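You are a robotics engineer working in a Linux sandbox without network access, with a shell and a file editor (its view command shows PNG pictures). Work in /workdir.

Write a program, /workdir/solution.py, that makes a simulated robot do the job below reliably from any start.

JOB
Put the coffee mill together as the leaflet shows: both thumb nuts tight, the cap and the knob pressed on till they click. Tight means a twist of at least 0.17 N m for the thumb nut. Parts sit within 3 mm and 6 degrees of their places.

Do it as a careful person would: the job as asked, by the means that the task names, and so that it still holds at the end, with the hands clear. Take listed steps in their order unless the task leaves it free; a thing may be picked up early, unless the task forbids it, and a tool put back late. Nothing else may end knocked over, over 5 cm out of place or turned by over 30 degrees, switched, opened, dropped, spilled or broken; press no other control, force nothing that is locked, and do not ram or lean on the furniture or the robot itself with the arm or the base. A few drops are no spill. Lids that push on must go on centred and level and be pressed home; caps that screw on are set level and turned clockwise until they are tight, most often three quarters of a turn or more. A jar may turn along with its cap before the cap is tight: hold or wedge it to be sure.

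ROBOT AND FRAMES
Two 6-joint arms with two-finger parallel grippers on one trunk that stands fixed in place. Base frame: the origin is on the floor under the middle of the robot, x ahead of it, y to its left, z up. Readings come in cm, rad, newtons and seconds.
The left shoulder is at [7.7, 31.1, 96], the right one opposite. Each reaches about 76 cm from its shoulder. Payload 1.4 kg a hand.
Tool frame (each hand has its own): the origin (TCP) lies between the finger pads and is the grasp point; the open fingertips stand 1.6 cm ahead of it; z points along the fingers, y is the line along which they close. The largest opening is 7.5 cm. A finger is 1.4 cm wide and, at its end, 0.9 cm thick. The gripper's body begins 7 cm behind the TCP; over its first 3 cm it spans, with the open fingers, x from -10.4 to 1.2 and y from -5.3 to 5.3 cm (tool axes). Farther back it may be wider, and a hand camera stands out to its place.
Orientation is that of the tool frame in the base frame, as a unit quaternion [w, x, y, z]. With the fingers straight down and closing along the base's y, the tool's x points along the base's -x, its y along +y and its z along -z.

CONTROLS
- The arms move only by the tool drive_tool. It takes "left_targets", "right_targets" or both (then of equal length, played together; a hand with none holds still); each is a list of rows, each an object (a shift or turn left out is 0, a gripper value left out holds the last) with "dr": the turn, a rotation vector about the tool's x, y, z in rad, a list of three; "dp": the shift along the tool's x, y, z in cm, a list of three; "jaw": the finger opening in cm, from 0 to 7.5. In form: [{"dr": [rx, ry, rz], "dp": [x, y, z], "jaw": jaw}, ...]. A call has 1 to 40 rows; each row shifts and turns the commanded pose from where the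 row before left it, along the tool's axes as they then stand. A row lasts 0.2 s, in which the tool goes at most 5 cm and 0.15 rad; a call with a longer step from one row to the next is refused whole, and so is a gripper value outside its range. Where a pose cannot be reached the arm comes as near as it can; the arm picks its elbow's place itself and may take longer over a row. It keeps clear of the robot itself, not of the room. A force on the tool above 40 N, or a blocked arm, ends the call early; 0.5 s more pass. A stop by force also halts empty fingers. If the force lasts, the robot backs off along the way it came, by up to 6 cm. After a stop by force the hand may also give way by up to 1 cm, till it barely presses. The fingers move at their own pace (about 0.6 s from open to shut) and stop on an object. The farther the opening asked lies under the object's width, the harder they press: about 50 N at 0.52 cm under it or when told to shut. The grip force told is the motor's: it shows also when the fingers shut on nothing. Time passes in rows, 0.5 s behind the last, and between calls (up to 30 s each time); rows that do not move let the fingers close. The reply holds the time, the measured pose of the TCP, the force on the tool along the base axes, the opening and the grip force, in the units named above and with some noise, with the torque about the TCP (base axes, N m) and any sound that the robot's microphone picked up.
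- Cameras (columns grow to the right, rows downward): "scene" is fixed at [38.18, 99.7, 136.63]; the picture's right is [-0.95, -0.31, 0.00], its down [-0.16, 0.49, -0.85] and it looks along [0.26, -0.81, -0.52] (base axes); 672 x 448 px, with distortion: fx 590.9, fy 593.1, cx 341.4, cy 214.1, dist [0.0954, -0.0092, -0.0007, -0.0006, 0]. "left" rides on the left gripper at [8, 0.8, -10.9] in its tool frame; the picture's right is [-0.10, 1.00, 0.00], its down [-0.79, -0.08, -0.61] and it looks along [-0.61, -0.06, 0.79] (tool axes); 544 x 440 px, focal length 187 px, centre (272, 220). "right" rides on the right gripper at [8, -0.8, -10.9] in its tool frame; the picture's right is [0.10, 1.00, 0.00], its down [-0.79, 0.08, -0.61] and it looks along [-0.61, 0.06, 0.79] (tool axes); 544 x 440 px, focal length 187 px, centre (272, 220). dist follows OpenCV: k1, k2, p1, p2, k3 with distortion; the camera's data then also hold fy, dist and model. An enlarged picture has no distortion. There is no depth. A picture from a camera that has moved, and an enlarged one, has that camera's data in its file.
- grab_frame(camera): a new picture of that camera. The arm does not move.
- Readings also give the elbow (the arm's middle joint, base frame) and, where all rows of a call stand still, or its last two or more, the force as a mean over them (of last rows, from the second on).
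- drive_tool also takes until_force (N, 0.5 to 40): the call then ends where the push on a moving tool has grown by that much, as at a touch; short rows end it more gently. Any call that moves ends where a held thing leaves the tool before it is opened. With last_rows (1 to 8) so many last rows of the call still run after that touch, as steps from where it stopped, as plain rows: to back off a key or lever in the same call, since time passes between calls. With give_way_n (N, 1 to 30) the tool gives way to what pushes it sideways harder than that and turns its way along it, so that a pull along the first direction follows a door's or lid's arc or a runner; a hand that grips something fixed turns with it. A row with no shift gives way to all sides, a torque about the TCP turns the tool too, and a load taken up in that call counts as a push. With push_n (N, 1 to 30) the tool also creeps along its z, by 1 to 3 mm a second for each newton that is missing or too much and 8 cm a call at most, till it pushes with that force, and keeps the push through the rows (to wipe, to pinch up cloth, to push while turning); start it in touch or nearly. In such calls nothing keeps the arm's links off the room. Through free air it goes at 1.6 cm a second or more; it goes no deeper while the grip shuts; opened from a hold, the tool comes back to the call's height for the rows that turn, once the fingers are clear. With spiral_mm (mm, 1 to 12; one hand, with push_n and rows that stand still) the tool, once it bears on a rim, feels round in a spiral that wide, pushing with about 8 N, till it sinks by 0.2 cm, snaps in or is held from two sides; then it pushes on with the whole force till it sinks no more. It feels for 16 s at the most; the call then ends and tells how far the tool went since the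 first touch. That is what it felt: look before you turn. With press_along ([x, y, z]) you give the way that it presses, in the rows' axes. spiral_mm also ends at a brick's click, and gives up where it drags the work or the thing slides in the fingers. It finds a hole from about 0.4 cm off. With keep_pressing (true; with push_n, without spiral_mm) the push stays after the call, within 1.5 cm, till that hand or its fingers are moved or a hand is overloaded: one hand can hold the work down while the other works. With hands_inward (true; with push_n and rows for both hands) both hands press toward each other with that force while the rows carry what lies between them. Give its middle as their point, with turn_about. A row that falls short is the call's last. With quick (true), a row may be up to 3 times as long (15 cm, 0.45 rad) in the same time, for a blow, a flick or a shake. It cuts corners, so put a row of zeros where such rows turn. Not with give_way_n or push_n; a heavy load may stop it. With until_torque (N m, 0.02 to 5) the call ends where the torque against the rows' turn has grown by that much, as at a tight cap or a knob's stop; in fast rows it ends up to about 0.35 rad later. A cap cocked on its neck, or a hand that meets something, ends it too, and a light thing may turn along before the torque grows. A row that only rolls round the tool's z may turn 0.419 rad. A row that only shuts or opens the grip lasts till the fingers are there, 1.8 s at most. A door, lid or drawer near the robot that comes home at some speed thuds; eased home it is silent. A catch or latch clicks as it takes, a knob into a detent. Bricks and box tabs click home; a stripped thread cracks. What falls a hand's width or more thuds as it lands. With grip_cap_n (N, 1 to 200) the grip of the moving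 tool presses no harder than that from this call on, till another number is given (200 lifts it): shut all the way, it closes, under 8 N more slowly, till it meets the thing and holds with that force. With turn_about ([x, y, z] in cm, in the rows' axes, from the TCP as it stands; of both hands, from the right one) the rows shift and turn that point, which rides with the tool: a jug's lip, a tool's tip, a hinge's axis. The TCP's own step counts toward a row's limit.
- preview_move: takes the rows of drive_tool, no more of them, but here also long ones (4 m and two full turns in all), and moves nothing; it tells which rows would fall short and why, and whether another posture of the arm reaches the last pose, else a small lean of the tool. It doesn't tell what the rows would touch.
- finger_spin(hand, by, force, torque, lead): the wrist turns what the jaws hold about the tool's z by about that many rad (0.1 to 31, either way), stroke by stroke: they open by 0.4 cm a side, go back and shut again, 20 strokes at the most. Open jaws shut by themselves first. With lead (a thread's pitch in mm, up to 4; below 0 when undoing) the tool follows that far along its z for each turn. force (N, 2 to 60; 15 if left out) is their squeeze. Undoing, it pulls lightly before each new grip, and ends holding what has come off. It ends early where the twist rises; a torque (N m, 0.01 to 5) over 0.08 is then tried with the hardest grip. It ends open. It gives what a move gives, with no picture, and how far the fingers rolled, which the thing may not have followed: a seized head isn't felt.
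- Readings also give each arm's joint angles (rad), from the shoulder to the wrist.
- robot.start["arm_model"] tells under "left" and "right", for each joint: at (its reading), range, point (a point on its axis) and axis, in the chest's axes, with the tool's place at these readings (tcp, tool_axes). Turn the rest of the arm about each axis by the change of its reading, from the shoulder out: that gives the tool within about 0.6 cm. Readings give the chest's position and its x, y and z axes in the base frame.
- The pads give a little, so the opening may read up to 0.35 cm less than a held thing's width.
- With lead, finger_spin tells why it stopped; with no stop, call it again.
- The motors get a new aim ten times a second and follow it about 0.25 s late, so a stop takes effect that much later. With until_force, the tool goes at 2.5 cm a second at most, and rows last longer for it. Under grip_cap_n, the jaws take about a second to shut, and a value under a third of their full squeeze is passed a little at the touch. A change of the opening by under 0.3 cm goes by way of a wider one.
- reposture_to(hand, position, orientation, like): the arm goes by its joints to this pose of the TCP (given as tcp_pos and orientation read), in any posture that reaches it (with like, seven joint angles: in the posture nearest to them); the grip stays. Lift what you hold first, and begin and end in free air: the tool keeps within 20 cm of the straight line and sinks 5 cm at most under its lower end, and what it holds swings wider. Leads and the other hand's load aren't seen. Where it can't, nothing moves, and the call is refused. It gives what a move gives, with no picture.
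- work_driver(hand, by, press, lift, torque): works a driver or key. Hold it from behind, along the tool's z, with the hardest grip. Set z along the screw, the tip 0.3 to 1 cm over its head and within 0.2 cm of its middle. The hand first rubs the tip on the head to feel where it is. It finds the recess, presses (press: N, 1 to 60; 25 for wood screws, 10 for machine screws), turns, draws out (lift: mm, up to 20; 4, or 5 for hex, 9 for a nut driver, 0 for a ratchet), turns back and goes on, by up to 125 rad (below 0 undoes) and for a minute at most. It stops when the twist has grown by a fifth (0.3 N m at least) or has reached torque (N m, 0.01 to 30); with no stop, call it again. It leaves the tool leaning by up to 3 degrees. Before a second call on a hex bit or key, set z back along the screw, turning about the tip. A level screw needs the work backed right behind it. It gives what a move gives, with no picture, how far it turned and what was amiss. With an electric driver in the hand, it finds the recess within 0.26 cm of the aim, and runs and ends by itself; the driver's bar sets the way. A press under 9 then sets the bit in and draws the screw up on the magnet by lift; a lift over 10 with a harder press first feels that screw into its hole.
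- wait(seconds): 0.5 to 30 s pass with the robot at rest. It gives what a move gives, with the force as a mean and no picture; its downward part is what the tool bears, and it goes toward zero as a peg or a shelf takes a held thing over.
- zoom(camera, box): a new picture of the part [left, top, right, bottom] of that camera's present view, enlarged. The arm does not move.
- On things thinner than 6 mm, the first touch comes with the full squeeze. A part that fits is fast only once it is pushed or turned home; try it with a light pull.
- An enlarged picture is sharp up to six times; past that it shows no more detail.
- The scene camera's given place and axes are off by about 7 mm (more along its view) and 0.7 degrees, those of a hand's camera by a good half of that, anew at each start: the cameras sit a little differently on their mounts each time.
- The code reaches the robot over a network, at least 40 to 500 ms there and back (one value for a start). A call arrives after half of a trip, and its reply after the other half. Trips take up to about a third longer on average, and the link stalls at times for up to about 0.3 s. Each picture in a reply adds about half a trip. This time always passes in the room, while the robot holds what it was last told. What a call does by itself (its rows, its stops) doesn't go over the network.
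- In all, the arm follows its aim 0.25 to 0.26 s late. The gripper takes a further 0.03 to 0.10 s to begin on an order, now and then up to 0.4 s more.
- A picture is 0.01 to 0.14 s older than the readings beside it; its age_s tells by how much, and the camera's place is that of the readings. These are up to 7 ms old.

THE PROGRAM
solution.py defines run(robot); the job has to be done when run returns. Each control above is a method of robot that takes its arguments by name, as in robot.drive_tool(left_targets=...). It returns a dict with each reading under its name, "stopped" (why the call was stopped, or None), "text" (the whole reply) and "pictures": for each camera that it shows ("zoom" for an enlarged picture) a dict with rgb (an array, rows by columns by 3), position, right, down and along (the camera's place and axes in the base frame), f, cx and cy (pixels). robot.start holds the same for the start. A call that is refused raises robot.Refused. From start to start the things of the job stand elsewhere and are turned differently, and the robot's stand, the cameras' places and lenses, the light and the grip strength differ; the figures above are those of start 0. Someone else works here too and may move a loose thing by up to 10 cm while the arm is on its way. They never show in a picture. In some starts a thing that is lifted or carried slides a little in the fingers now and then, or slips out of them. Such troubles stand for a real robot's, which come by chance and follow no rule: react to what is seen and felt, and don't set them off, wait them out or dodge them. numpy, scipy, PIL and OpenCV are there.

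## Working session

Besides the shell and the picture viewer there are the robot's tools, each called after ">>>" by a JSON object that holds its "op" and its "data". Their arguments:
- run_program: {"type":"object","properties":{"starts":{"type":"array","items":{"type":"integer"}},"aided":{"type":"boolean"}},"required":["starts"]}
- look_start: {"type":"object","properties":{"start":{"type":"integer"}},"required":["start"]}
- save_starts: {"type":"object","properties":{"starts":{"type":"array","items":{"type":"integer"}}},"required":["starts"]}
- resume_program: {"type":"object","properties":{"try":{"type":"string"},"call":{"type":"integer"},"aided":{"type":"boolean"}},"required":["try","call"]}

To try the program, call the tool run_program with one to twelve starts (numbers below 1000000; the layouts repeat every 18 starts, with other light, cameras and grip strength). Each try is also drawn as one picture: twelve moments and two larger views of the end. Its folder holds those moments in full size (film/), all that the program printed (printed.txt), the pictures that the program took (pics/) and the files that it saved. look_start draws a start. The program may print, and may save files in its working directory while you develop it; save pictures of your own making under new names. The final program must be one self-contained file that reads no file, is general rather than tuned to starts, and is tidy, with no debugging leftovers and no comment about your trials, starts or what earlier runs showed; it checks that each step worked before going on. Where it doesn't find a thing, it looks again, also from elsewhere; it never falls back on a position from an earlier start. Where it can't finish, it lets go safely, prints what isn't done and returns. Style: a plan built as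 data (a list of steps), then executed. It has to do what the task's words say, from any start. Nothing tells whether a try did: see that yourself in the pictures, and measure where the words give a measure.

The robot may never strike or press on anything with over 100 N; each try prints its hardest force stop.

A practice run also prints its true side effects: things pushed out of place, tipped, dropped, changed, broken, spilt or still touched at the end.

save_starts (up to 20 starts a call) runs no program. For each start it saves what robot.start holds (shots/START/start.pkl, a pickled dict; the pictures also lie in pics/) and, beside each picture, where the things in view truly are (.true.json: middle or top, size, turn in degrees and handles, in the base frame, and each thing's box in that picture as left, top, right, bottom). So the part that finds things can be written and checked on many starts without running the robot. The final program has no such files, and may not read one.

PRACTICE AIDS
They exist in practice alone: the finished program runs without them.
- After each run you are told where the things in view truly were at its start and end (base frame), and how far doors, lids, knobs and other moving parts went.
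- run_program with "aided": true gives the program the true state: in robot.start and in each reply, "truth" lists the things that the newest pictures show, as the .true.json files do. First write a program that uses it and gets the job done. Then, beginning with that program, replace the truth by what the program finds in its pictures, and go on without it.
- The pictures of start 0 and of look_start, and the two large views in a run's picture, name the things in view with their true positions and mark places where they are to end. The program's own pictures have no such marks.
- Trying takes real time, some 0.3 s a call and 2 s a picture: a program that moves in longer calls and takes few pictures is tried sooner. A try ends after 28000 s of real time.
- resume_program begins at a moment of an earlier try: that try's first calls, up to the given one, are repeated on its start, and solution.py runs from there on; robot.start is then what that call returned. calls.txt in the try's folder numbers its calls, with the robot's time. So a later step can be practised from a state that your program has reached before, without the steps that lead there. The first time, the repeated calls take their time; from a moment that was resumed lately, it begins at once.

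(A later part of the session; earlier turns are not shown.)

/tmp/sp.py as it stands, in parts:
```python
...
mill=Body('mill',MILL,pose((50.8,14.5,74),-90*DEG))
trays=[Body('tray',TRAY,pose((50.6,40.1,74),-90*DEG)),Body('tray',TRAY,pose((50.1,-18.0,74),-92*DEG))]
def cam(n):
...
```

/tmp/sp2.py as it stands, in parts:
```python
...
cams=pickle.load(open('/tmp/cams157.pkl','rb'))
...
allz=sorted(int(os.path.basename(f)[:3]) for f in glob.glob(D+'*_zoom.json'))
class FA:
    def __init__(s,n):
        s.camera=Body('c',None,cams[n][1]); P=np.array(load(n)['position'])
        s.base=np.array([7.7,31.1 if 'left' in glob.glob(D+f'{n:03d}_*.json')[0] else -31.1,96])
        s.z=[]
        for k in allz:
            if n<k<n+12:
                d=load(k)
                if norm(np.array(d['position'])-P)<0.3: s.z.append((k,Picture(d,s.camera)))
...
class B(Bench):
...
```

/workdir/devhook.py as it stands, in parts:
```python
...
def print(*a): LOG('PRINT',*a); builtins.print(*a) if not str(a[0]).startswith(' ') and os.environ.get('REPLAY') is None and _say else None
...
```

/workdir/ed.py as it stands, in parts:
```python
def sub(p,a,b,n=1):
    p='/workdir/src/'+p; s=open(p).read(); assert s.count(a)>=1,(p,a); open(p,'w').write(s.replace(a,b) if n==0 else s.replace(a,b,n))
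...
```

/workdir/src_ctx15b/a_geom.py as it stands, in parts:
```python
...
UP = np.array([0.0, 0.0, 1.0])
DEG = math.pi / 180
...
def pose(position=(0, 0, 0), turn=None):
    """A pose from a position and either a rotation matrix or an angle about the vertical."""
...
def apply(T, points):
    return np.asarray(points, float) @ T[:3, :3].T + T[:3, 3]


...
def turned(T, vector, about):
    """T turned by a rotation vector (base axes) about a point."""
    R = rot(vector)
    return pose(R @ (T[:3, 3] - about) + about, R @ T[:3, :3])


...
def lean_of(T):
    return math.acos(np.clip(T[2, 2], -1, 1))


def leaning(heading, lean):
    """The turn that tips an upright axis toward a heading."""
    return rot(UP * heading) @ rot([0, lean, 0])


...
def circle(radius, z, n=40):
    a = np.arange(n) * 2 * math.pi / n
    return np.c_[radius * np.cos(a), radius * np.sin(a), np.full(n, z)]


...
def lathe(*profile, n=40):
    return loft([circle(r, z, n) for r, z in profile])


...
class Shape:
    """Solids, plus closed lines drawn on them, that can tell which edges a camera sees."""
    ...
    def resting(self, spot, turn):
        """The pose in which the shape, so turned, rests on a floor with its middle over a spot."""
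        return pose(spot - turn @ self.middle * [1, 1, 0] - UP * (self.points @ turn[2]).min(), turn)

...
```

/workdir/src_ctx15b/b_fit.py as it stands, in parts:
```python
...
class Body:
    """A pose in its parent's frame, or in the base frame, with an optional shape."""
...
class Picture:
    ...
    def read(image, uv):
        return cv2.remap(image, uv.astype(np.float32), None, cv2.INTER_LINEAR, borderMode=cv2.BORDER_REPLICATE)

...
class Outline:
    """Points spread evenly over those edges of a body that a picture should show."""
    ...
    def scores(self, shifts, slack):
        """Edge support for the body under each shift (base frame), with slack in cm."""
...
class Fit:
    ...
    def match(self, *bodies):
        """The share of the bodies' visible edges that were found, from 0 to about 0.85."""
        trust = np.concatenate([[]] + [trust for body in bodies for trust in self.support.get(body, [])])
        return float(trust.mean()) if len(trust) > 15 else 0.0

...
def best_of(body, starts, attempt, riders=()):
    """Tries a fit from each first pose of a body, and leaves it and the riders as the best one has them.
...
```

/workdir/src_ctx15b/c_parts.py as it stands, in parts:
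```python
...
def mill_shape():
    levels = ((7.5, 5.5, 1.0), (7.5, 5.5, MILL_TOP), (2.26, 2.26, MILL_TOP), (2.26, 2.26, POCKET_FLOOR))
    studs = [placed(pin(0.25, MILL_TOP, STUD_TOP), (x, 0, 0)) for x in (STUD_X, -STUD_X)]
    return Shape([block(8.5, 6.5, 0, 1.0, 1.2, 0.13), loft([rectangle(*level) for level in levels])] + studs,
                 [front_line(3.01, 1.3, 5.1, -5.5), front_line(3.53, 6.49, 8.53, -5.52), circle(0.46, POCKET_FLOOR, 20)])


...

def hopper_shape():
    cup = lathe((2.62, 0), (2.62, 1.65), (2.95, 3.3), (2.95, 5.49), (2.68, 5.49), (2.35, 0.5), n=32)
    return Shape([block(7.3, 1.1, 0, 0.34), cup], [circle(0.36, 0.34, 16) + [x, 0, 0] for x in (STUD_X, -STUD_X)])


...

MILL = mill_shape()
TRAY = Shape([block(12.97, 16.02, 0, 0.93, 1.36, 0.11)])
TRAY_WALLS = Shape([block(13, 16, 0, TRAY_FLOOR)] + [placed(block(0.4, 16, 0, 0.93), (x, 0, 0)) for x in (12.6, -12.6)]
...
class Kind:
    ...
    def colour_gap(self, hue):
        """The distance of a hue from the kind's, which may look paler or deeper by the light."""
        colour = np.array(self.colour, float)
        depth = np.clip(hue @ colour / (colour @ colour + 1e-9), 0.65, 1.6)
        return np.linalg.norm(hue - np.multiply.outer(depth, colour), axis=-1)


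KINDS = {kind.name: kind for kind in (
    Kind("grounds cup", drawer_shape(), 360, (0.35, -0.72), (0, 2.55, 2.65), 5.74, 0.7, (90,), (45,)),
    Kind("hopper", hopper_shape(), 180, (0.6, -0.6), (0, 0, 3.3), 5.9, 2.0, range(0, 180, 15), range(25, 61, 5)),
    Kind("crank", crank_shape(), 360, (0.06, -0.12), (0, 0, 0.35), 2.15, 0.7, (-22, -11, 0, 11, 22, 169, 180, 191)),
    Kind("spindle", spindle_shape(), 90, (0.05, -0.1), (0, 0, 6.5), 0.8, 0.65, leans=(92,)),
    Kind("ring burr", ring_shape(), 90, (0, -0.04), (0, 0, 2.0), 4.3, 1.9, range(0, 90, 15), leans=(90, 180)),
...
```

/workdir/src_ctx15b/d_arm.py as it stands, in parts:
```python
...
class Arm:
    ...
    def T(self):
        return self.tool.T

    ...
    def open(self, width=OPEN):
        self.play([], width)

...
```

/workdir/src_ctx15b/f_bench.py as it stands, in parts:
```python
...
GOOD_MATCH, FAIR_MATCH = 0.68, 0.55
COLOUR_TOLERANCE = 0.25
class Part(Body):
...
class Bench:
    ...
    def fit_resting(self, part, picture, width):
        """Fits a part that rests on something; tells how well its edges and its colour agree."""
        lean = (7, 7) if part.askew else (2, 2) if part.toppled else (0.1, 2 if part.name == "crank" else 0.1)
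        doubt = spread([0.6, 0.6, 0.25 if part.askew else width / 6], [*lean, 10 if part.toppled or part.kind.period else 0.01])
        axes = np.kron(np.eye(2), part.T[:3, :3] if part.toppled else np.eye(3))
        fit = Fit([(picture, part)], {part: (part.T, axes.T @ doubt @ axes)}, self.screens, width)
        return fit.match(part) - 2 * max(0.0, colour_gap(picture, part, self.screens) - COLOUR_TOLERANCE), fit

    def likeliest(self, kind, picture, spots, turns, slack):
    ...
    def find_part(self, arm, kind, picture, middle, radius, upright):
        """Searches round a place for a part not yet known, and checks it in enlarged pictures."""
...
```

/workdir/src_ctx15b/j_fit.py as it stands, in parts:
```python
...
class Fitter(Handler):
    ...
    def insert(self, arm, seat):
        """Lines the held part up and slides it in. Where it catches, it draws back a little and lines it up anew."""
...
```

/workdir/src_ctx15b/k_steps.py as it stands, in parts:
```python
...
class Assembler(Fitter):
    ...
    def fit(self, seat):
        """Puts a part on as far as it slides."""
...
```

```bash
cd /workdir; export OMP_NUM_THREADS=1; cat > /tmp/sp3.py <<'E'
import sys; sys.path.insert(0,'/tmp')
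from sp2 import *
K=KINDS['coil spring']; PROF=((0.72, 0), (0.82, 0.1), (0.82, 2.2), (0.74, 2.3))
def coil(pitch,wire,hand=1,r=0.8):
    z=np.arange(0,2.3-wire,pitch/16); a=hand*2*math.pi*z/pitch
    line=np.c_[r*np.cos(a),r*np.sin(a),z]
    return Shape([lathe(*PROF,n=32)],[circle(0.65,2.3,32),np.vstack([line,line[::-1]+wire*UP])],60*DEG)
cases=[(349,351,(38.4,-9.1),98),(365,367,(38.4,-9.1),98),(382,384,(38.4,-9.1),98),(288,292,(55.3,36.8),9),(304,306,(55.3,36.8),9),(297,298,(55.3,36.8),9),(312,313,(55.3,36.8),9)]
def test(shape,label):
    out=[]
    for n,k,xy,h in cases:
        a=FA(n); b=B(a); pic=dict(a.z)[k]
        part=Part(K,K.shape.resting(np.r_[xy,74.5],leaning(h*DEG,90*DEG))); part.shape=shape
        mid=apply(part.T,shape.middle)
        sc,_=best_of(part,[turned(part.T,ang*DEG*UP,mid) for ang in range(0,360,30)],lambda:b.fit_resting(part,pic,0.3))
        m=apply(part.T,shape.middle)
        out.append('%.2f(%.1f %.1f h%3.0f l%2.0f)'%(sc,m[0],m[1],math.degrees(math.atan2(part.T[1,2],part.T[0,2]))%180,lean_of(part.T)/DEG))
    print(label,' '.join(out),flush=True)
if __name__=='__main__':
  if sys.argv[1]=='a':
    test(K.shape,'plain      ')
    for p in (0.32,0.345,0.37):
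        test(coil(p,0.22),f'R {p} .22')
  else:
    test(coil(0.345,0.22,-1),f'L .345 .22')
    for w in (0.12,0.17,0.27): test(coil(0.345,w),f'R .345 {w}')
E
(python /tmp/sp3.py a > /tmp/a.txt & python /tmp/sp3.py b > /tmp/b.txt; wait); cat /tmp/a.txt /tmp/b.txt
```

```text
plain       0.41(38.3 -9.2 h 98 l92) 0.48(38.4 -9.0 h 97 l86) 0.41(38.4 -9.1 h101 l87) 0.74(55.4 36.8 h  7 l86) 0.69(55.4 36.8 h  8 l89) 0.35(55.5 36.6 h  3 l93) 0.43(55.5 36.6 h  6 l88)
R 0.32 .22 0.53(38.3 -9.1 h 98 l90) 0.59(38.4 -9.0 h101 l93) 0.45(38.4 -9.1 h100 l90) 0.61(55.3 36.9 h  8 l89) 0.65(55.3 36.8 h 10 l87) 0.46(55.4 36.5 h  7 l91) 0.46(55.3 36.6 h  8 l91)
R 0.345 .22 0.65(38.3 -9.2 h100 l87) 0.60(38.4 -9.0 h 99 l92) 0.52(38.4 -9.1 h 99 l89) 0.65(55.3 36.9 h  9 l93) 0.62(55.3 36.7 h 10 l88) 0.45(55.4 36.5 h  9 l90) 0.48(55.3 36.6 h  9 l89)
R 0.37 .22 0.63(38.3 -9.2 h 96 l89) 0.63(38.4 -9.0 h 97 l89) 0.58(38.4 -9.1 h 97 l89) 0.65(55.3 36.9 h  8 l91) 0.64(55.4 36.8 h  7 l90) 0.49(55.3 36.5 h  9 l92) 0.53(55.4 36.6 h  7 l91)
L .345 .22 0.54(38.3 -9.2 h 98 l89) 0.57(38.4 -9.1 h 99 l89) 0.55(38.4 -9.1 h 98 l91) 0.64(55.3 36.9 h 10 l92) 0.60(55.4 36.8 h 10 l90) 0.43(55.3 36.5 h  7 l89) 0.46(55.4 36.6 h  8 l91)
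R .345 0.12 0.58(38.3 -9.0 h 99 l92) 0.58(38.4 -9.1 h 96 l91) 0.48(38.4 -9.1 h100 l88) 0.61(55.3 36.9 h  9 l92) 0.63(55.3 36.8 h  9 l87) 0.49(55.3 36.5 h  9 l88) 0.50(55.3 36.6 h  8 l89)
R .345 0.17 0.56(38.3 -9.2 h 98 l90) 0.61(38.4 -9.0 h100 l93) 0.48(38.4 -9.1 h 98 l89) 0.63(55.3 36.9 h 10 l93) 0.64(55.3 36.8 h  9 l87) 0.48(55.4 36.5 h  9 l91) 0.50(55.4 36.6 h  8 l91)
R .345 0.27 0.61(38.3 -9.2 h 99 l87) 0.59(38.4 -9.1 h 97 l90) 0.52(38.4 -9.1 h 99 l89) 0.64(55.2 36.9 h 10 l91) 0.61(55.3 36.7 h 10 l88) 0.49(55.4 36.5 h  6 l89) 0.50(55.3 36.6 h  7 l90)
```

```bash
cd /workdir; export OMP_NUM_THREADS=1; python - <<'E'
exec(open('/workdir/ed.py').read())
sub('c_parts.py','''def hopper_shape():''','''def coils_shape():
    """The spring with the windings drawn on it, which tell it better than its ragged outline when it lies on its side."""
    return Shape([lathe((0.78, 0.1), (0.78, 2.2), n=32)], [circle(0.8, z, 32) for z in np.arange(0.2, 2.2, 0.37)], math.pi)


def hopper_shape():''')
sub('c_parts.py','''MILL = mill_shape()
''','''MILL, COILS = mill_shape(), coils_shape()
''')
sub('f_bench.py','''        return fit.match(part) - 2 * max(0.0, colour_gap(picture, part, self.screens) - COLOUR_TOLERANCE), fit
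''','''        score = fit.match(part)
        if part.toppled and part.name == "coil spring" and score:
            coils = Outline(picture, Body("coils", COILS, part.T), [body for body in self.screens if body is not part])
            score = (score + (coils.scores(np.zeros((1, 3)), 0.15)[0] if len(coils) > 15 else 0.0)) / 2
        return score - 2 * max(0.0, colour_gap(picture, part, self.screens) - COLOUR_TOLERANCE), fit
''')
E
python build.py; sed -i 's/^VERB=1/VERB=1/' /tmp/sp2.py
(python /tmp/sp2.py 288 304 341 349 365 382 390 397 > /tmp/a.txt & (python /tmp/sp2.py 359 374 411 419 464 471; python - <<'E'
import sys; sys.path.insert(0,'/tmp')
from sp3 import *
test(K.shape,'plain+coils')
E
) > /tmp/b.txt; wait); cat /tmp/a.txt /tmp/b.txt
```

```text
288 [51. 40. 74.]
     ex (293, 1) lean 87 [55.4 36.8 75.4] head 6 0.81
  -> (array([55.4, 36.8, 75.4]), 87)
304 [51. 40. 74.]
     ex (306, 10) lean 92 [55.2 37.2 75.3] head 7 0.66
     ex (308, 5) lean 134 [53.9 37.  76.1] head 162 0.80
  -> (array([53.9, 37. , 76.1]), 134)
341 [51. 40. 74.]
     ex (345, 4) lean 123 [50.7 53.9 74.9] head 93 0.56
     ex (347, 4) lean 143 [39.9 54.  74.8] head 124 0.51
  -> None
349 [ 50. -18.  74.]
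     ex (351, 3) lean 90 [38.3 -9.4 75.3] head 97 0.73
  -> (array([38.3, -9.4, 75.3]), 90)
365 [ 50. -18.  74.]
     ex (370, 3) lean 88 [38.3 -9.3 75.4] head 93 0.71
     ex (369, 5) lean 74 [38.4 -8.9 75.3] head 91 0.77
  -> (array([38.4, -8.9, 75.3]), 74)
382 [ 50. -18.  74.]
     ex (384, 3) lean 86 [38.4 -9.1 75.4] head 98 0.62
     ex (388, 5) lean 84 [38.1 -9.3 75.8] head 101 0.73
  -> (array([38.1, -9.3, 75.8]), 84)
390 [41. 23. 74.]
  -> None
397 [41.  7. 74.]
  -> None
359 [51. 40. 74.]
     ex (361, 3) lean 92 [51.6 56.  74.8] head 88 0.43
     ex (361, 4) lean 91 [51.6 56.  74.8] head 90 0.43
     ex (362, 12) lean 93 [51.3 55.  74.7] head 66 0.51
     ex (362, 28) lean 137 [50.1 53.4 75.5] head 85 0.59
  -> None
374 [50. 40. 74.]
  -> None
411 [51. 40. 74.]
     ex (415, 4) lean 91 [51.5 56.  74.8] head 91 0.43
     ex (415, 3) lean 92 [51.5 56.  74.8] head 90 0.44
     ex (416, 12) lean 95 [51.4 55.  74.7] head 66 0.50
     ex (416, 26) lean 139 [50.2 53.6 75.3] head 89 0.59
  -> None
419 [ 50. -18.  74.]
     ex (422, 3) lean 90 [38.3 -9.3 75.3] head 92 0.69
     ex (424, 6) lean 67 [38.2 -9.4 75.8] head 87 0.75
  -> (array([38.2, -9.4, 75.8]), 67)
464 [41. 23. 74.]
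     ex (469, 41) lean 91 [51.3 21.7 84.2] head 84 0.49
  -> None
471 [41.  7. 74.]
  -> None
plain+coils 0.69(38.3 -9.2 h 98 l92) 0.73(38.4 -9.0 h 97 l86) 0.69(38.4 -9.1 h101 l87) 0.85(55.4 36.8 h  7 l86) 0.83(55.4 36.8 h  8 l89) 0.65(55.5 36.6 h  3 l93) 0.69(55.5 36.6 h  6 l88)
```

```bash
cd /workdir; export OMP_NUM_THREADS=1; python - <<'E'
exec(open('/workdir/ed.py').read())
sub('f_bench.py','''        if part.toppled and part.name == "coil spring" and score:
''','''        if part.name == "coil spring" and part.toppled and not part.askew:
''')
E
python build.py; ls runs/041_start157/pics/0[0-4]*.png | xargs -n1 basename | tr '\n' ' '
cat > /tmp/sp4.py <<'E'
import sys; sys.path.insert(0,'/tmp')
import sp, sp2
from sp2 import *
# upright spring on its stand, in other tries: upright against lying hypotheses
K=KINDS['coil spring']
for run,mp,tp,xy in [('041_start157',(50.8,14.5,-90),(50.6,40.1,-90),(54.1,42.1)),('041_start149',(52.2,11.8,-94),(48.3,35.4,-90),(51.8,37.4)),('041_start152',(52.8,3.4,-98),(55.5,32.9,-81),(58.6,35.5)),('041_start156',(51.2,16.5,-72),(50.9,43.7,-91),(54.4,45.6)),('041_start159',(52.7,4.5,-80),(53.6,30.6,-92),(57.1,32.5))]:
    sp.D=sp2.D=f'/workdir/runs/{run}/pics/'
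    mill.T=pose((*mp[:2],74),mp[2]*DEG); trays[:]=[Body('tray',TRAY,pose((*tp[:2],74),tp[2]*DEG))]
    sp2.allz[:]=sorted(int(os.path.basename(f)[:3]) for f in glob.glob(sp.D+'[0-2]??_zoom.json') )
    for f in sorted(glob.glob(sp.D+'0[0-3]?_left.json')):
        n=int(os.path.basename(f)[:3])
        if not all(k in sp2.allz for k in range(n+1,n+7)): continue
        cams[n]=cam(n); a=FA(n); b=B(a); b.parts=[]; b.stands=[]
        pic=a.z[0][1]; print(run,n,round(cams[n][0],2))
        p=b.find_part(a,K,pic,np.r_[xy,74.0],4,False)
        print('  ->',p and (apply(p.T,p.shape.middle).round(1),round(lean_of(p.T)/DEG)),flush=True)
E
(python /tmp/sp2.py 288 304 341 349 365 382 359 419 437 454 > /tmp/a.txt & python /tmp/sp4.py > /tmp/b.txt 2>&1; wait); cat /tmp/a.txt /tmp/b.txt
```

```text
000_left.png 000_right.png 000_scene.png 003_zoom.png 004_left.png 006_zoom.png 010_zoom.png 011_right.png 012_zoom.png 015_left.png 017_right.png 018_left.png 020_zoom.png 021_zoom.png 023_zoom.png 025_zoom.png 026_zoom.png 028_zoom.png 029_zoom.png 030_zoom.png 031_right.png 032_zoom.png 033_zoom.png 035_zoom.png 037_zoom.png 038_zoom.png 039_zoom.png 041_left.png 044_left.png 045_zoom.png 047_right.png 048_zoom.png 288 [51. 40. 74.]
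     ex (293, 1) lean 87 [55.4 36.8 75.4] head 6 0.81
  -> (array([55.4, 36.8, 75.4]), 87)
304 [51. 40. 74.]
     ex (306, 10) lean 92 [55.2 37.2 75.3] head 7 0.66
     ex (308, 5) lean 134 [53.9 37.  76.1] head 162 0.62
  -> (array([55.2, 37.2, 75.3]), 92)
341 [51. 40. 74.]
     ex (345, 4) lean 123 [50.7 53.9 74.9] head 93 0.42
     ex (347, 4) lean 135 [39.7 53.7 75.3] head 143 0.51
  -> None
349 [ 50. -18.  74.]
     ex (351, 3) lean 90 [38.3 -9.4 75.3] head 97 0.73
  -> (array([38.3, -9.4, 75.3]), 90)
365 [ 50. -18.  74.]
     ex (370, 3) lean 88 [38.3 -9.3 75.4] head 93 0.71
     ex (369, 5) lean 133 [38.3 -9.1 75.5] head 73 0.54
  -> (array([38.3, -9.3, 75.4]), 88)
382 [ 50. -18.  74.]
     ex (384, 3) lean 86 [38.4 -9.1 75.4] head 98 0.62
  -> (array([38.4, -9.1, 75.4]), 86)
359 [51. 40. 74.]
     ex (361, 3) lean 92 [51.6 56.  74.8] head 88 0.43
     ex (361, 4) lean 91 [51.6 56.  74.8] head 90 0.43
     ex (362, 12) lean 93 [51.3 55.  74.7] head 66 0.51
  -> None
419 [ 50. -18.  74.]
     ex (422, 3) lean 90 [38.3 -9.3 75.3] head 92 0.69
     ex (424, 6) lean 67 [38.2 -9.4 75.8] head 87 0.54
  -> (array([38.3, -9.3, 75.3]), 90)
437 [ 50. -18.  74.]
     ex (439, 2) lean 86 [38.4 -9.1 75.4] head 100 0.61
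     ex (439, 1) lean 86 [38.1 -9.  75.7] head 106 0.58
  -> (array([38.4, -9.1, 75.4]), 86)
454 [ 50. -18.  74.]
     ex (456, 4) lean 91 [38.2 -9.2 75.3] head 99 0.68
     ex (457, 5) lean 146 [38.1 -9.7 76.1] head 43 0.45
  -> (array([38.2, -9.2, 75.3]), 91)
```

```bash
cd /workdir; export OMP_NUM_THREADS=1; sed -i 's/if not all(k in sp2.allz for k in range(n+1,n+7)): continue/if sum(k in sp2.allz for k in range(n+1,n+12))<6: continue/; s/n<k<n+12/n<k<n+16/' /tmp/sp4.py /tmp/sp2.py; python /tmp/sp4.py 2>&1 | tail -60
```

```text
041_start157 18 0.84
     ex (30, 4) lean 0 [54.1 42.1 75.7] head 38 0.73
     ex (30, 4) lean 90 [54.7 42.2 75.3] head 13 0.80
  -> (array([54.1, 42.1, 75.7]), 0)
041_start149 20 0.84
     ex (31, 4) lean 0 [51.8 37.3 75.7] head 168 0.76
     ex (31, 5) lean 91 [52.2 37.4 75.3] head 8 0.83
  -> (array([51.8, 37.3, 75.7]), 0)
041_start152 18 0.83
     ex (30, 6) lean 0 [58.8 35.4 75.6] head 3 0.72
     ex (30, 6) lean 89 [59.2 35.4 75.4] head 7 0.81
  -> (array([59.2, 35.4, 75.4]), 89)
041_start156 18 0.84
     ex (29, 6) lean 0 [54.5 45.6 75.7] head 152 0.75
     ex (29, 6) lean 88 [55.  45.8 75.4] head 18 0.83
  -> (array([55. , 45.8, 75.4]), 88)
041_start159 20 0.83
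     ex (32, 3) lean 0 [57.4 32.5 75.6] head 28 0.74
     ex (32, 6) lean 85 [57.6 32.6 75.4] head 174 0.73
  -> (array([57.4, 32.5, 75.6]), 0)
```

```bash
cd /workdir; export OMP_NUM_THREADS=1; python - <<'E'
exec(open('/workdir/ed.py').read())
sub('f_bench.py','''        if part.name == "coil spring" and part.toppled and not part.askew:
''','''        if part.name == "coil spring" and not part.askew:
''')
sub('f_bench.py','''            score = (score + (coils.scores(np.zeros((1, 3)), 0.15)[0] if len(coils) > 15 else 0.0)) / 2
''','''            if len(coils) > 15:
                score = max(score, (score + coils.scores(np.zeros((1, 3)), 0.15)[0]) / 2)
''')
E
python build.py
(python /tmp/sp2.py 288 304 341 349 365 382 359 419 437 454 390 397 464 471 > /tmp/a.txt & python /tmp/sp4.py > /tmp/b.txt 2>&1; wait); cat /tmp/a.txt /tmp/b.txt
```

```text
288 [51. 40. 74.]
     ex (293, 6) lean 0 [55.1 36.5 75.6] head 133 0.61
     ex (293, 1) lean 87 [55.4 36.8 75.4] head 6 0.81
  -> (array([55.4, 36.8, 75.4]), 87)
304 [51. 40. 74.]
     ex (306, 11) lean 0 [54.8 37.3 75.7] head 139 0.60
     ex (306, 10) lean 92 [55.2 37.2 75.3] head 7 0.66
     ex (306, 1) lean 107 [55.6 36.6 74.9] head 179 0.70
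  -> (array([54.8, 37.3, 75.7]), 0)
341 [51. 40. 74.]
     ex (345, 611) lean 0 [60.4 33.1 75.7] head 138 -inf
     ex (343, 3) lean 89 [39.9 54.1 74.8] head 180 0.45
     ex (345, 4) lean 123 [50.7 53.9 74.9] head 93 0.42
     ex (347, 4) lean 135 [39.7 53.7 75.3] head 143 0.51
  -> None
349 [ 50. -18.  74.]
     ex (351, 5) lean 0 [37.8 -9.7 75.6] head 152 0.51
     ex (351, 3) lean 90 [38.3 -9.4 75.3] head 97 0.73
  -> (array([38.3, -9.4, 75.3]), 90)
365 [ 50. -18.  74.]
     ex (370, 10) lean 0 [38.  -9.6 75.7] head 43 0.54
     ex (368, 376) lean 0 [ 40.3 -21.   75.7] head 102 -inf
     ex (370, 3) lean 88 [38.3 -9.3 75.4] head 93 0.71
     ex (369, 5) lean 133 [38.3 -9.1 75.5] head 73 0.54
  -> (array([38.3, -9.3, 75.4]), 88)
382 [ 50. -18.  74.]
     ex (388, 14) lean 0 [37.9 -9.6 75.7] head 91 0.48
     ex (386, 18) lean 0 [37.9 -9.1 75.7] head 70 0.51
     ex (384, 3) lean 86 [38.4 -9.1 75.4] head 98 0.62
  -> (array([38.4, -9.1, 75.4]), 86)
359 [51. 40. 74.]
     ex (362, 13) lean 0 [50.7 54.4 75.2] head 98 0.45
     ex (361, 3) lean 92 [51.6 56.  74.8] head 88 0.43
     ex (361, 4) lean 91 [51.6 56.  74.8] head 90 0.43
     ex (362, 12) lean 93 [51.3 55.  74.7] head 66 0.51
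  -> None
419 [ 50. -18.  74.]
     ex (425, 358) lean 0 [ 40.  -21.   75.6] head 134 0.51
     ex (422, 3) lean 90 [38.3 -9.3 75.3] head 92 0.69
     ex (424, 6) lean 67 [38.2 -9.4 75.8] head 87 0.54
  -> (array([38.3, -9.3, 75.3]), 90)
437 [ 50. -18.  74.]
     ex (442, 18) lean 0 [37.9 -9.6 75.7] head 97 0.51
     ex (440, 23) lean 0 [37.8 -8.9 75.6] head 106 0.50
     ex (439, 2) lean 86 [38.4 -9.1 75.4] head 100 0.61
     ex (439, 1) lean 86 [38.1 -9.  75.7] head 106 0.58
  -> (array([38.4, -9.1, 75.4]), 86)
454 [ 50. -18.  74.]
     ex (456, 4) lean 91 [38.2 -9.2 75.3] head 99 0.68
     ex (457, 5) lean 146 [38.1 -9.7 76.1] head 43 0.45
  -> (array([38.2, -9.2, 75.3]), 91)
390 [41. 23. 74.]
     ex (394, 5) lean 108 [54.4 21.1 84.6] head 49 0.49
  -> None
397 [41.  7. 74.]
  -> None
464 [41. 23. 74.]
     ex (469, 41) lean 91 [51.3 21.7 84.2] head 84 0.49
  -> None
471 [41.  7. 74.]
  -> None
041_start157 18 0.84
     ex (30, 4) lean 0 [54.1 42.1 75.7] head 38 0.85
     ex (30, 4) lean 90 [54.7 42.2 75.3] head 13 0.80
  -> (array([54.1, 42.1, 75.7]), 0)
041_start149 20 0.84
     ex (31, 4) lean 0 [51.8 37.3 75.7] head 168 0.87
     ex (31, 5) lean 91 [52.2 37.4 75.3] head 8 0.83
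  -> (array([51.8, 37.3, 75.7]), 0)
041_start152 18 0.83
     ex (30, 6) lean 0 [58.8 35.4 75.6] head 3 0.85
     ex (30, 6) lean 89 [59.2 35.4 75.4] head 7 0.81
  -> (array([58.8, 35.4, 75.6]), 0)
041_start156 18 0.84
     ex (29, 6) lean 0 [54.5 45.6 75.7] head 152 0.86
     ex (29, 6) lean 88 [55.  45.8 75.4] head 18 0.83
  -> (array([54.5, 45.6, 75.7]), 0)
041_start159 20 0.83
     ex (32, 3) lean 0 [57.4 32.5 75.6] head 28 0.86
     ex (32, 6) lean 85 [57.6 32.6 75.4] head 174 0.73
  -> (array([57.4, 32.5, 75.6]), 0)
```

```bash
cd /workdir; export OMP_NUM_THREADS=1; python - <<'E'
exec(open('/workdir/ed.py').read())
sub('f_bench.py','''        if part.name == "coil spring" and not part.askew:
''','''        if part.name == "coil spring" and not part.askew and (part.toppled or score > FAIR_MATCH):
''')
sub('f_bench.py','''tells how well its edges and its colour agree."""''','''tells how well its edges, its colour and a spring's windings agree."""''')
E
python build.py
(python /tmp/sp2.py 288 304 341 349 365 382 359 419 437 454 390 397 464 471 > /tmp/a.txt & python /tmp/sp4.py > /tmp/b.txt 2>&1; wait); cat /tmp/a.txt /tmp/b.txt | grep -v " ex "; diff solution_041.py solution.py; sed -n 296,304p runs/041_start157/calls.txt; sed -n 244,254p runs/041_start157/calls.txt
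```

```text
288 [51. 40. 74.]
  -> (array([55.4, 36.8, 75.4]), 87)
304 [51. 40. 74.]
  -> (array([55.2, 37.2, 75.3]), 92)
341 [51. 40. 74.]
  -> None
349 [ 50. -18.  74.]
  -> (array([38.3, -9.4, 75.3]), 90)
365 [ 50. -18.  74.]
  -> (array([38.3, -9.3, 75.4]), 88)
382 [ 50. -18.  74.]
  -> (array([38.4, -9.1, 75.4]), 86)
359 [51. 40. 74.]
  -> None
419 [ 50. -18.  74.]
  -> (array([38.3, -9.3, 75.3]), 90)
437 [ 50. -18.  74.]
  -> (array([38.4, -9.1, 75.4]), 86)
454 [ 50. -18.  74.]
  -> (array([38.2, -9.2, 75.3]), 91)
390 [41. 23. 74.]
  -> None
397 [41.  7. 74.]
  -> None
464 [41. 23. 74.]
  -> None
471 [41.  7. 74.]
  -> None
041_start157 18 0.84
  -> (array([54.1, 42.1, 75.7]), 0)
041_start149 20 0.84
  -> (array([51.8, 37.3, 75.7]), 0)
041_start152 18 0.83
  -> (array([58.8, 35.4, 75.6]), 0)
041_start156 18 0.84
  -> (array([54.5, 45.6, 75.7]), 0)
041_start159 20 0.83
  -> (array([57.4, 32.5, 75.6]), 0)
533a534,538
> def coils_shape():
>     """The spring with the windings drawn on it, which tell it better than its ragged outline when it lies on its side."""
>     return Shape([lathe((0.78, 0.1), (0.78, 2.2), n=32)], [circle(0.8, z, 32) for z in np.arange(0.2, 2.2, 0.37)], math.pi)
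> 
> 
558c563
< MILL = mill_shape()
---
> MILL, COILS = mill_shape(), coils_shape()
1265c1270
<         """Fits a part that rests on something; tells how well its edges and its colour agree."""
---
>         """Fits a part that rests on something; tells how well its edges, its colour and a spring's windings agree."""
1270c1275,1280
<         return fit.match(part) - 2 * max(0.0, colour_gap(picture, part, self.screens) - COLOUR_TOLERANCE), fit
---
>         score = fit.match(part)
>         if part.name == "coil spring" and not part.askew and (part.toppled or score > FAIR_MATCH):
>             coils = Outline(picture, Body("coils", COILS, part.T), [body for body in self.screens if body is not part])
>             if len(coils) > 15:
>                 score = max(score, (score + coils.scores(np.zeros((1, 3)), 0.15)[0]) / 2)
>         return score - 2 * max(0.0, colour_gap(picture, part, self.screens) - COLOUR_TOLERANCE), fit
296 446.4 s drive_tool
297 447.6 s drive_tool
298 448.9 s drive_tool
299 450.1 s drive_tool
300 451.4 s drive_tool
301 457.4 s drive_tool
302 457.6 s grab_frame
303 458.1 s zoom
304 460.8 s zoom
244 347.6 s zoom
245 352.8 s drive_tool
246 353.8 s drive_tool
247 355.2 s drive_tool
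248 356.6 s drive_tool
249 357.5 s reposture_to
250 358.7 s drive_tool
251 360.2 s drive_tool
252 362.9 s drive_tool
253 363.2 s grab_frame
254 363.7 s zoom
```

```bash
cd /workdir; cat build.py; ls; cat src/k_steps.py | sed -n 1,60p
```

```text
import glob,sys
src=''.join(open(f).read() for f in sorted(glob.glob('/workdir/src/*.py')))
if len(sys.argv)>1:
    src+='\n\nDEV_ARGS=%r\n'%(sys.argv[2:],)+open('/workdir/devhook.py').read()
open('/workdir/solution.py','w').write(src)
G1.pkl
P1.pkl
Q1.pkl
__pycache__
build.py
cal0.pkl
cal1.pkl
cal12.pkl
cal15.pkl
cal2.pkl
cal4.pkl
cal6.pkl
cal9.pkl
dev0.py
devhook.py
devlib.py
devmore.py
dry.py
ed.py
exp
fr_012_start3.pkl
fr_013_start3.pkl
fr_014_start14.pkl
fr_014_start3.pkl
ideal.py
kin.py
ld.py
lg.sh
m1.py
m10.py
m11.py
m12.py
m13.py
m2.py
m3.py
m4.py
m5.py
m6.py
m7.py
m8.py
m9.py
mont.py
off.py
pics
plot.py
rep.py
rp.py
runs
shapes0.py
shapes1.py
shapes2.py
shots
solution.py
solution_040.py
solution_041.py
src
src_ctx10a
src_ctx12a
src_ctx13a
src_ctx14a
src_ctx15a
src_ctx15b
src_ctx3
src_ctx5
src_ctx6
src_ctx7
src_ctx9a
st.py
start0
survey.pkl
t1.py
t10.py
t2.py
t3.py
t4.py
t5.py
t6.py
t7.py
t8.py
t9.py
truth0.pkl
v


# ---------------------------------------------------------------- the kinds of step

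PITCH = 0.08            # of the studs' thread
TURNING_JAW = 3.15      # the opening with which the fingers swing back round a nut
TIGHT = 0.17            # N m
TWIST_OF_JOINTS = 0.07  # what the joints' friction adds to the twist that is read
NUT_HOLD = finger_pose(FINGER_CORNER, np.array([0.2, 0, 0.75]), 0, 60 * DEG)


class NutTurner:
    """The hand that has most room to swing round a thumb nut on its stud, between a high and a low heading."""

    def __init__(self, bench, seat):
        self.bench, self.seat, self.nut = bench, seat, bench.part_in(seat)
        place, obstacles = bench.at(seat, 0)[:3, 3], bench.obstacles(self.nut)
        strokes = [(arm, *bench.stroke(arm, place, NUT_HOLD, TURNING_JAW, obstacles)) for arm in bench.arms]
        self.arm, high, low = max(strokes, key=lambda stroke: stroke[1] - stroke[2])
        if high - low < 20 * DEG:
            raise Trouble("no hand has room to turn the thumb nut")
        spare = max(0.0, high - low - 84 * DEG) / 2
        self.high, self.low, self.middle = high - spare, low + spare, (high + low) / 2

    @property
    def advance(self):
        return PITCH * (self.high - self.low) / (2 * math.pi)

    @property
    def left(self):
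        return self.bench.distance(self.nut, self.seat)

    def tool(self, heading):
        return pose(self.bench.at(self.seat, max(self.left, 0))[:3, 3], heading) @ NUT_HOLD

    def miss(self, heading):
        return norm(gap_between(self.arm.T, self.tool(heading), self.nut.place + UP)[:3])

    def swing(self, end, rate=0.14, **options):
        start = heading_of(self.arm.T)
        headings = start + (end - start) * eased(int(abs(end - start) / rate) + 1)
        self.arm.follow([self.tool(heading) for heading in headings], free=False, **options)
        if self.arm.jaw < self.nut.kind.width - 0.6 or self.miss(end) > 1.8:
            raise Trouble("the fingers came off the thumb nut")

    def swing_back(self, look=False):
        self.swing(self.high, jaw=TURNING_JAW, jaw_first=True)
        self.arm.resync()
        if look:
            self.gauge()
        if self.miss(self.high) > 0.33:
            self.arm.settle(self.tool(self.high), 0.25, 0.2, 3, self.nut.place + UP, tries=3)

    def gauge(self):
        """Measures how high the nut between the fingers is, and where the hand is."""
        bench, arm, nut = self.bench, self.arm, self.nut
        pictures = arm.picture(), arm.picture(nut.place + UP, 3.2)
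        nut.T = bench.at(self.seat, self.left)
        priors = {arm.tool: arm.prior(), nut: (nut.T, spread([0.02, 0.02, 0.1], 0.5))}
        arm.learn(Fit(list(itertools.product(pictures, (bench.mill, nut))), priors, bench.screens, 0.45))
```

>>> {"op": "run_program", "data": {"starts": [157,148]}}

```text
start 157: the program ran to its end; ended at 1975 s after 1132 calls; force stops 0; side effects: none; picture: runs/042_start157/film.png
truly, at the start (base frame, cm): coffee mill middle [50.8, 14.5, 79.6], turned -90.0 degrees; grounds cup middle [43.2, 46.6, 76.6], turned -90.0 degrees; mill spindle middle [61.6, 33.1, 81.4], turned -90.0 degrees; cone burr middle [52.1, 33.1, 76.3], turned -90.0 degrees; coil spring middle [54.1, 42.1, 75.7], turned -90.0 degrees; ring burr middle [42.1, 33.0, 76.0], turned -90.0 degrees; bean hopper middle [60.2, -16.3, 77.2], turned -92.0 degrees; hopper cover middle [50.4, -11.0, 75.5], turned -92.0 degrees; setting ring middle [39.8, -26.8, 75.1], turned -92.0 degrees; mill crank middle [40.2, -17.1, 76.8], turned -92.0 degrees; thumb nut middle [60.5, 48.6, 75.3], turned -90.0 degrees; thumb nut middle [60.6, 42.1, 75.3], turned -90.0 degrees; spindle cap middle [50.1, -18.5, 75.3], turned -92.0 degrees; crank knob middle [49.9, -25.5, 76.3], turned -92.0 degrees; duster middle [42.4, 62.4, 74.7]; burr tray middle [50.6, 40.1, 75.1], turned -90.0 degrees
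truly, at the end (base frame, cm): coffee mill middle [50.8, 14.5, 79.6], turned -90.0 degrees; grounds cup middle [48.2, 14.5, 77.5], turned -90.0 degrees; bean hopper middle [50.7, 14.4, 86.2], turned -90.0 degrees; hopper cover middle [50.8, 14.4, 89.4], turned -68.0 degrees; setting ring middle [50.8, 14.4, 91.1], turned -49.0 degrees; mill crank middle [50.8, 10.8, 92.9], turned -90.0 degrees; thumb nut middle [50.8, 8.5, 84.7], turned -137.0 degrees; thumb nut middle [50.8, 20.5, 84.7], turned 154.0 degrees; spindle cap middle [50.8, 14.3, 93.8], turned -64.0 degrees; crank knob middle [50.9, 7.0, 94.0], turned -45.0 degrees; burr tray middle [50.6, 40.1, 75.1], turned -90.0 degrees; duster middle [42.4, 62.4, 74.7]; crank tray middle [50.1, -18.0, 74.9], turned -92.0 degrees
fit ring burr: the part slipped out of the left hand
fit hopper: the hopper is not where it was
tighten thumb nut: the right arm stopped: right hand out of reach, approached as far as the arm can: row 1 (row 1: the arm can't take that pose from this posture; short by 0.0 cm and 0.052 rad)
The mill is put together.

start 148: the program ran to its end; ended at 1950 s after 1231 calls; force stops 0; side effects: none; picture: runs/042_start148/film.png
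truly, at the start (base frame, cm): coffee mill middle [52.1, 9.3, 79.6], turned -81.0 degrees; grounds cup middle [41.0, 43.4, 76.6], turned -85.0 degrees; mill spindle middle [60.6, 31.7, 81.4], turned -85.0 degrees; cone burr middle [51.1, 30.8, 76.3], turned -85.0 degrees; coil spring middle [52.3, 39.9, 75.7], turned -85.0 degrees; ring burr middle [41.1, 29.9, 76.0], turned -85.0 degrees; bean hopper middle [59.8, -13.0, 77.2], turned -87.0 degrees; hopper cover middle [49.6, -8.5, 75.5], turned -87.0 degrees; setting ring middle [40.5, -25.3, 75.1], turned -87.0 degrees; mill crank middle [40.0, -15.6, 76.8], turned -87.0 degrees; thumb nut middle [58.1, 47.0, 75.3], turned -85.0 degrees; thumb nut middle [58.7, 40.5, 75.3], turned -85.0 degrees; spindle cap middle [50.0, -16.0, 75.3], turned -87.0 degrees; crank knob middle [50.4, -23.0, 76.3], turned -87.0 degrees; duster middle [42.4, 62.4, 74.7]; burr tray middle [49.0, 37.6, 75.1], turned -85.0 degrees
truly, at the end (base frame, cm): coffee mill middle [52.1, 9.3, 79.6], turned -81.0 degrees; grounds cup middle [49.6, 9.0, 77.5], turned -81.0 degrees; bean hopper middle [52.0, 9.2, 86.2], turned -81.0 degrees; hopper cover middle [52.0, 9.2, 89.4], turned -65.0 degrees; setting ring middle [52.0, 9.1, 91.1], turned -16.0 degrees; mill crank middle [52.5, 5.6, 92.9], turned -82.0 degrees; thumb nut middle [51.2, 15.2, 84.7], turned 155.0 degrees; thumb nut middle [53.0, 3.4, 84.7], turned -171.0 degrees; spindle cap middle [52.0, 9.0, 93.8], turned -76.0 degrees; crank knob middle [53.0, 1.8, 94.0], turned -60.0 degrees; burr tray middle [48.9, 37.6, 75.1], turned -85.0 degrees; duster middle [42.4, 62.4, 74.7]; crank tray middle [50.0, -15.5, 74.9], turned -87.0 degrees
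fit thumb nut: the thumb nut is not where it was
The mill is put together.
```

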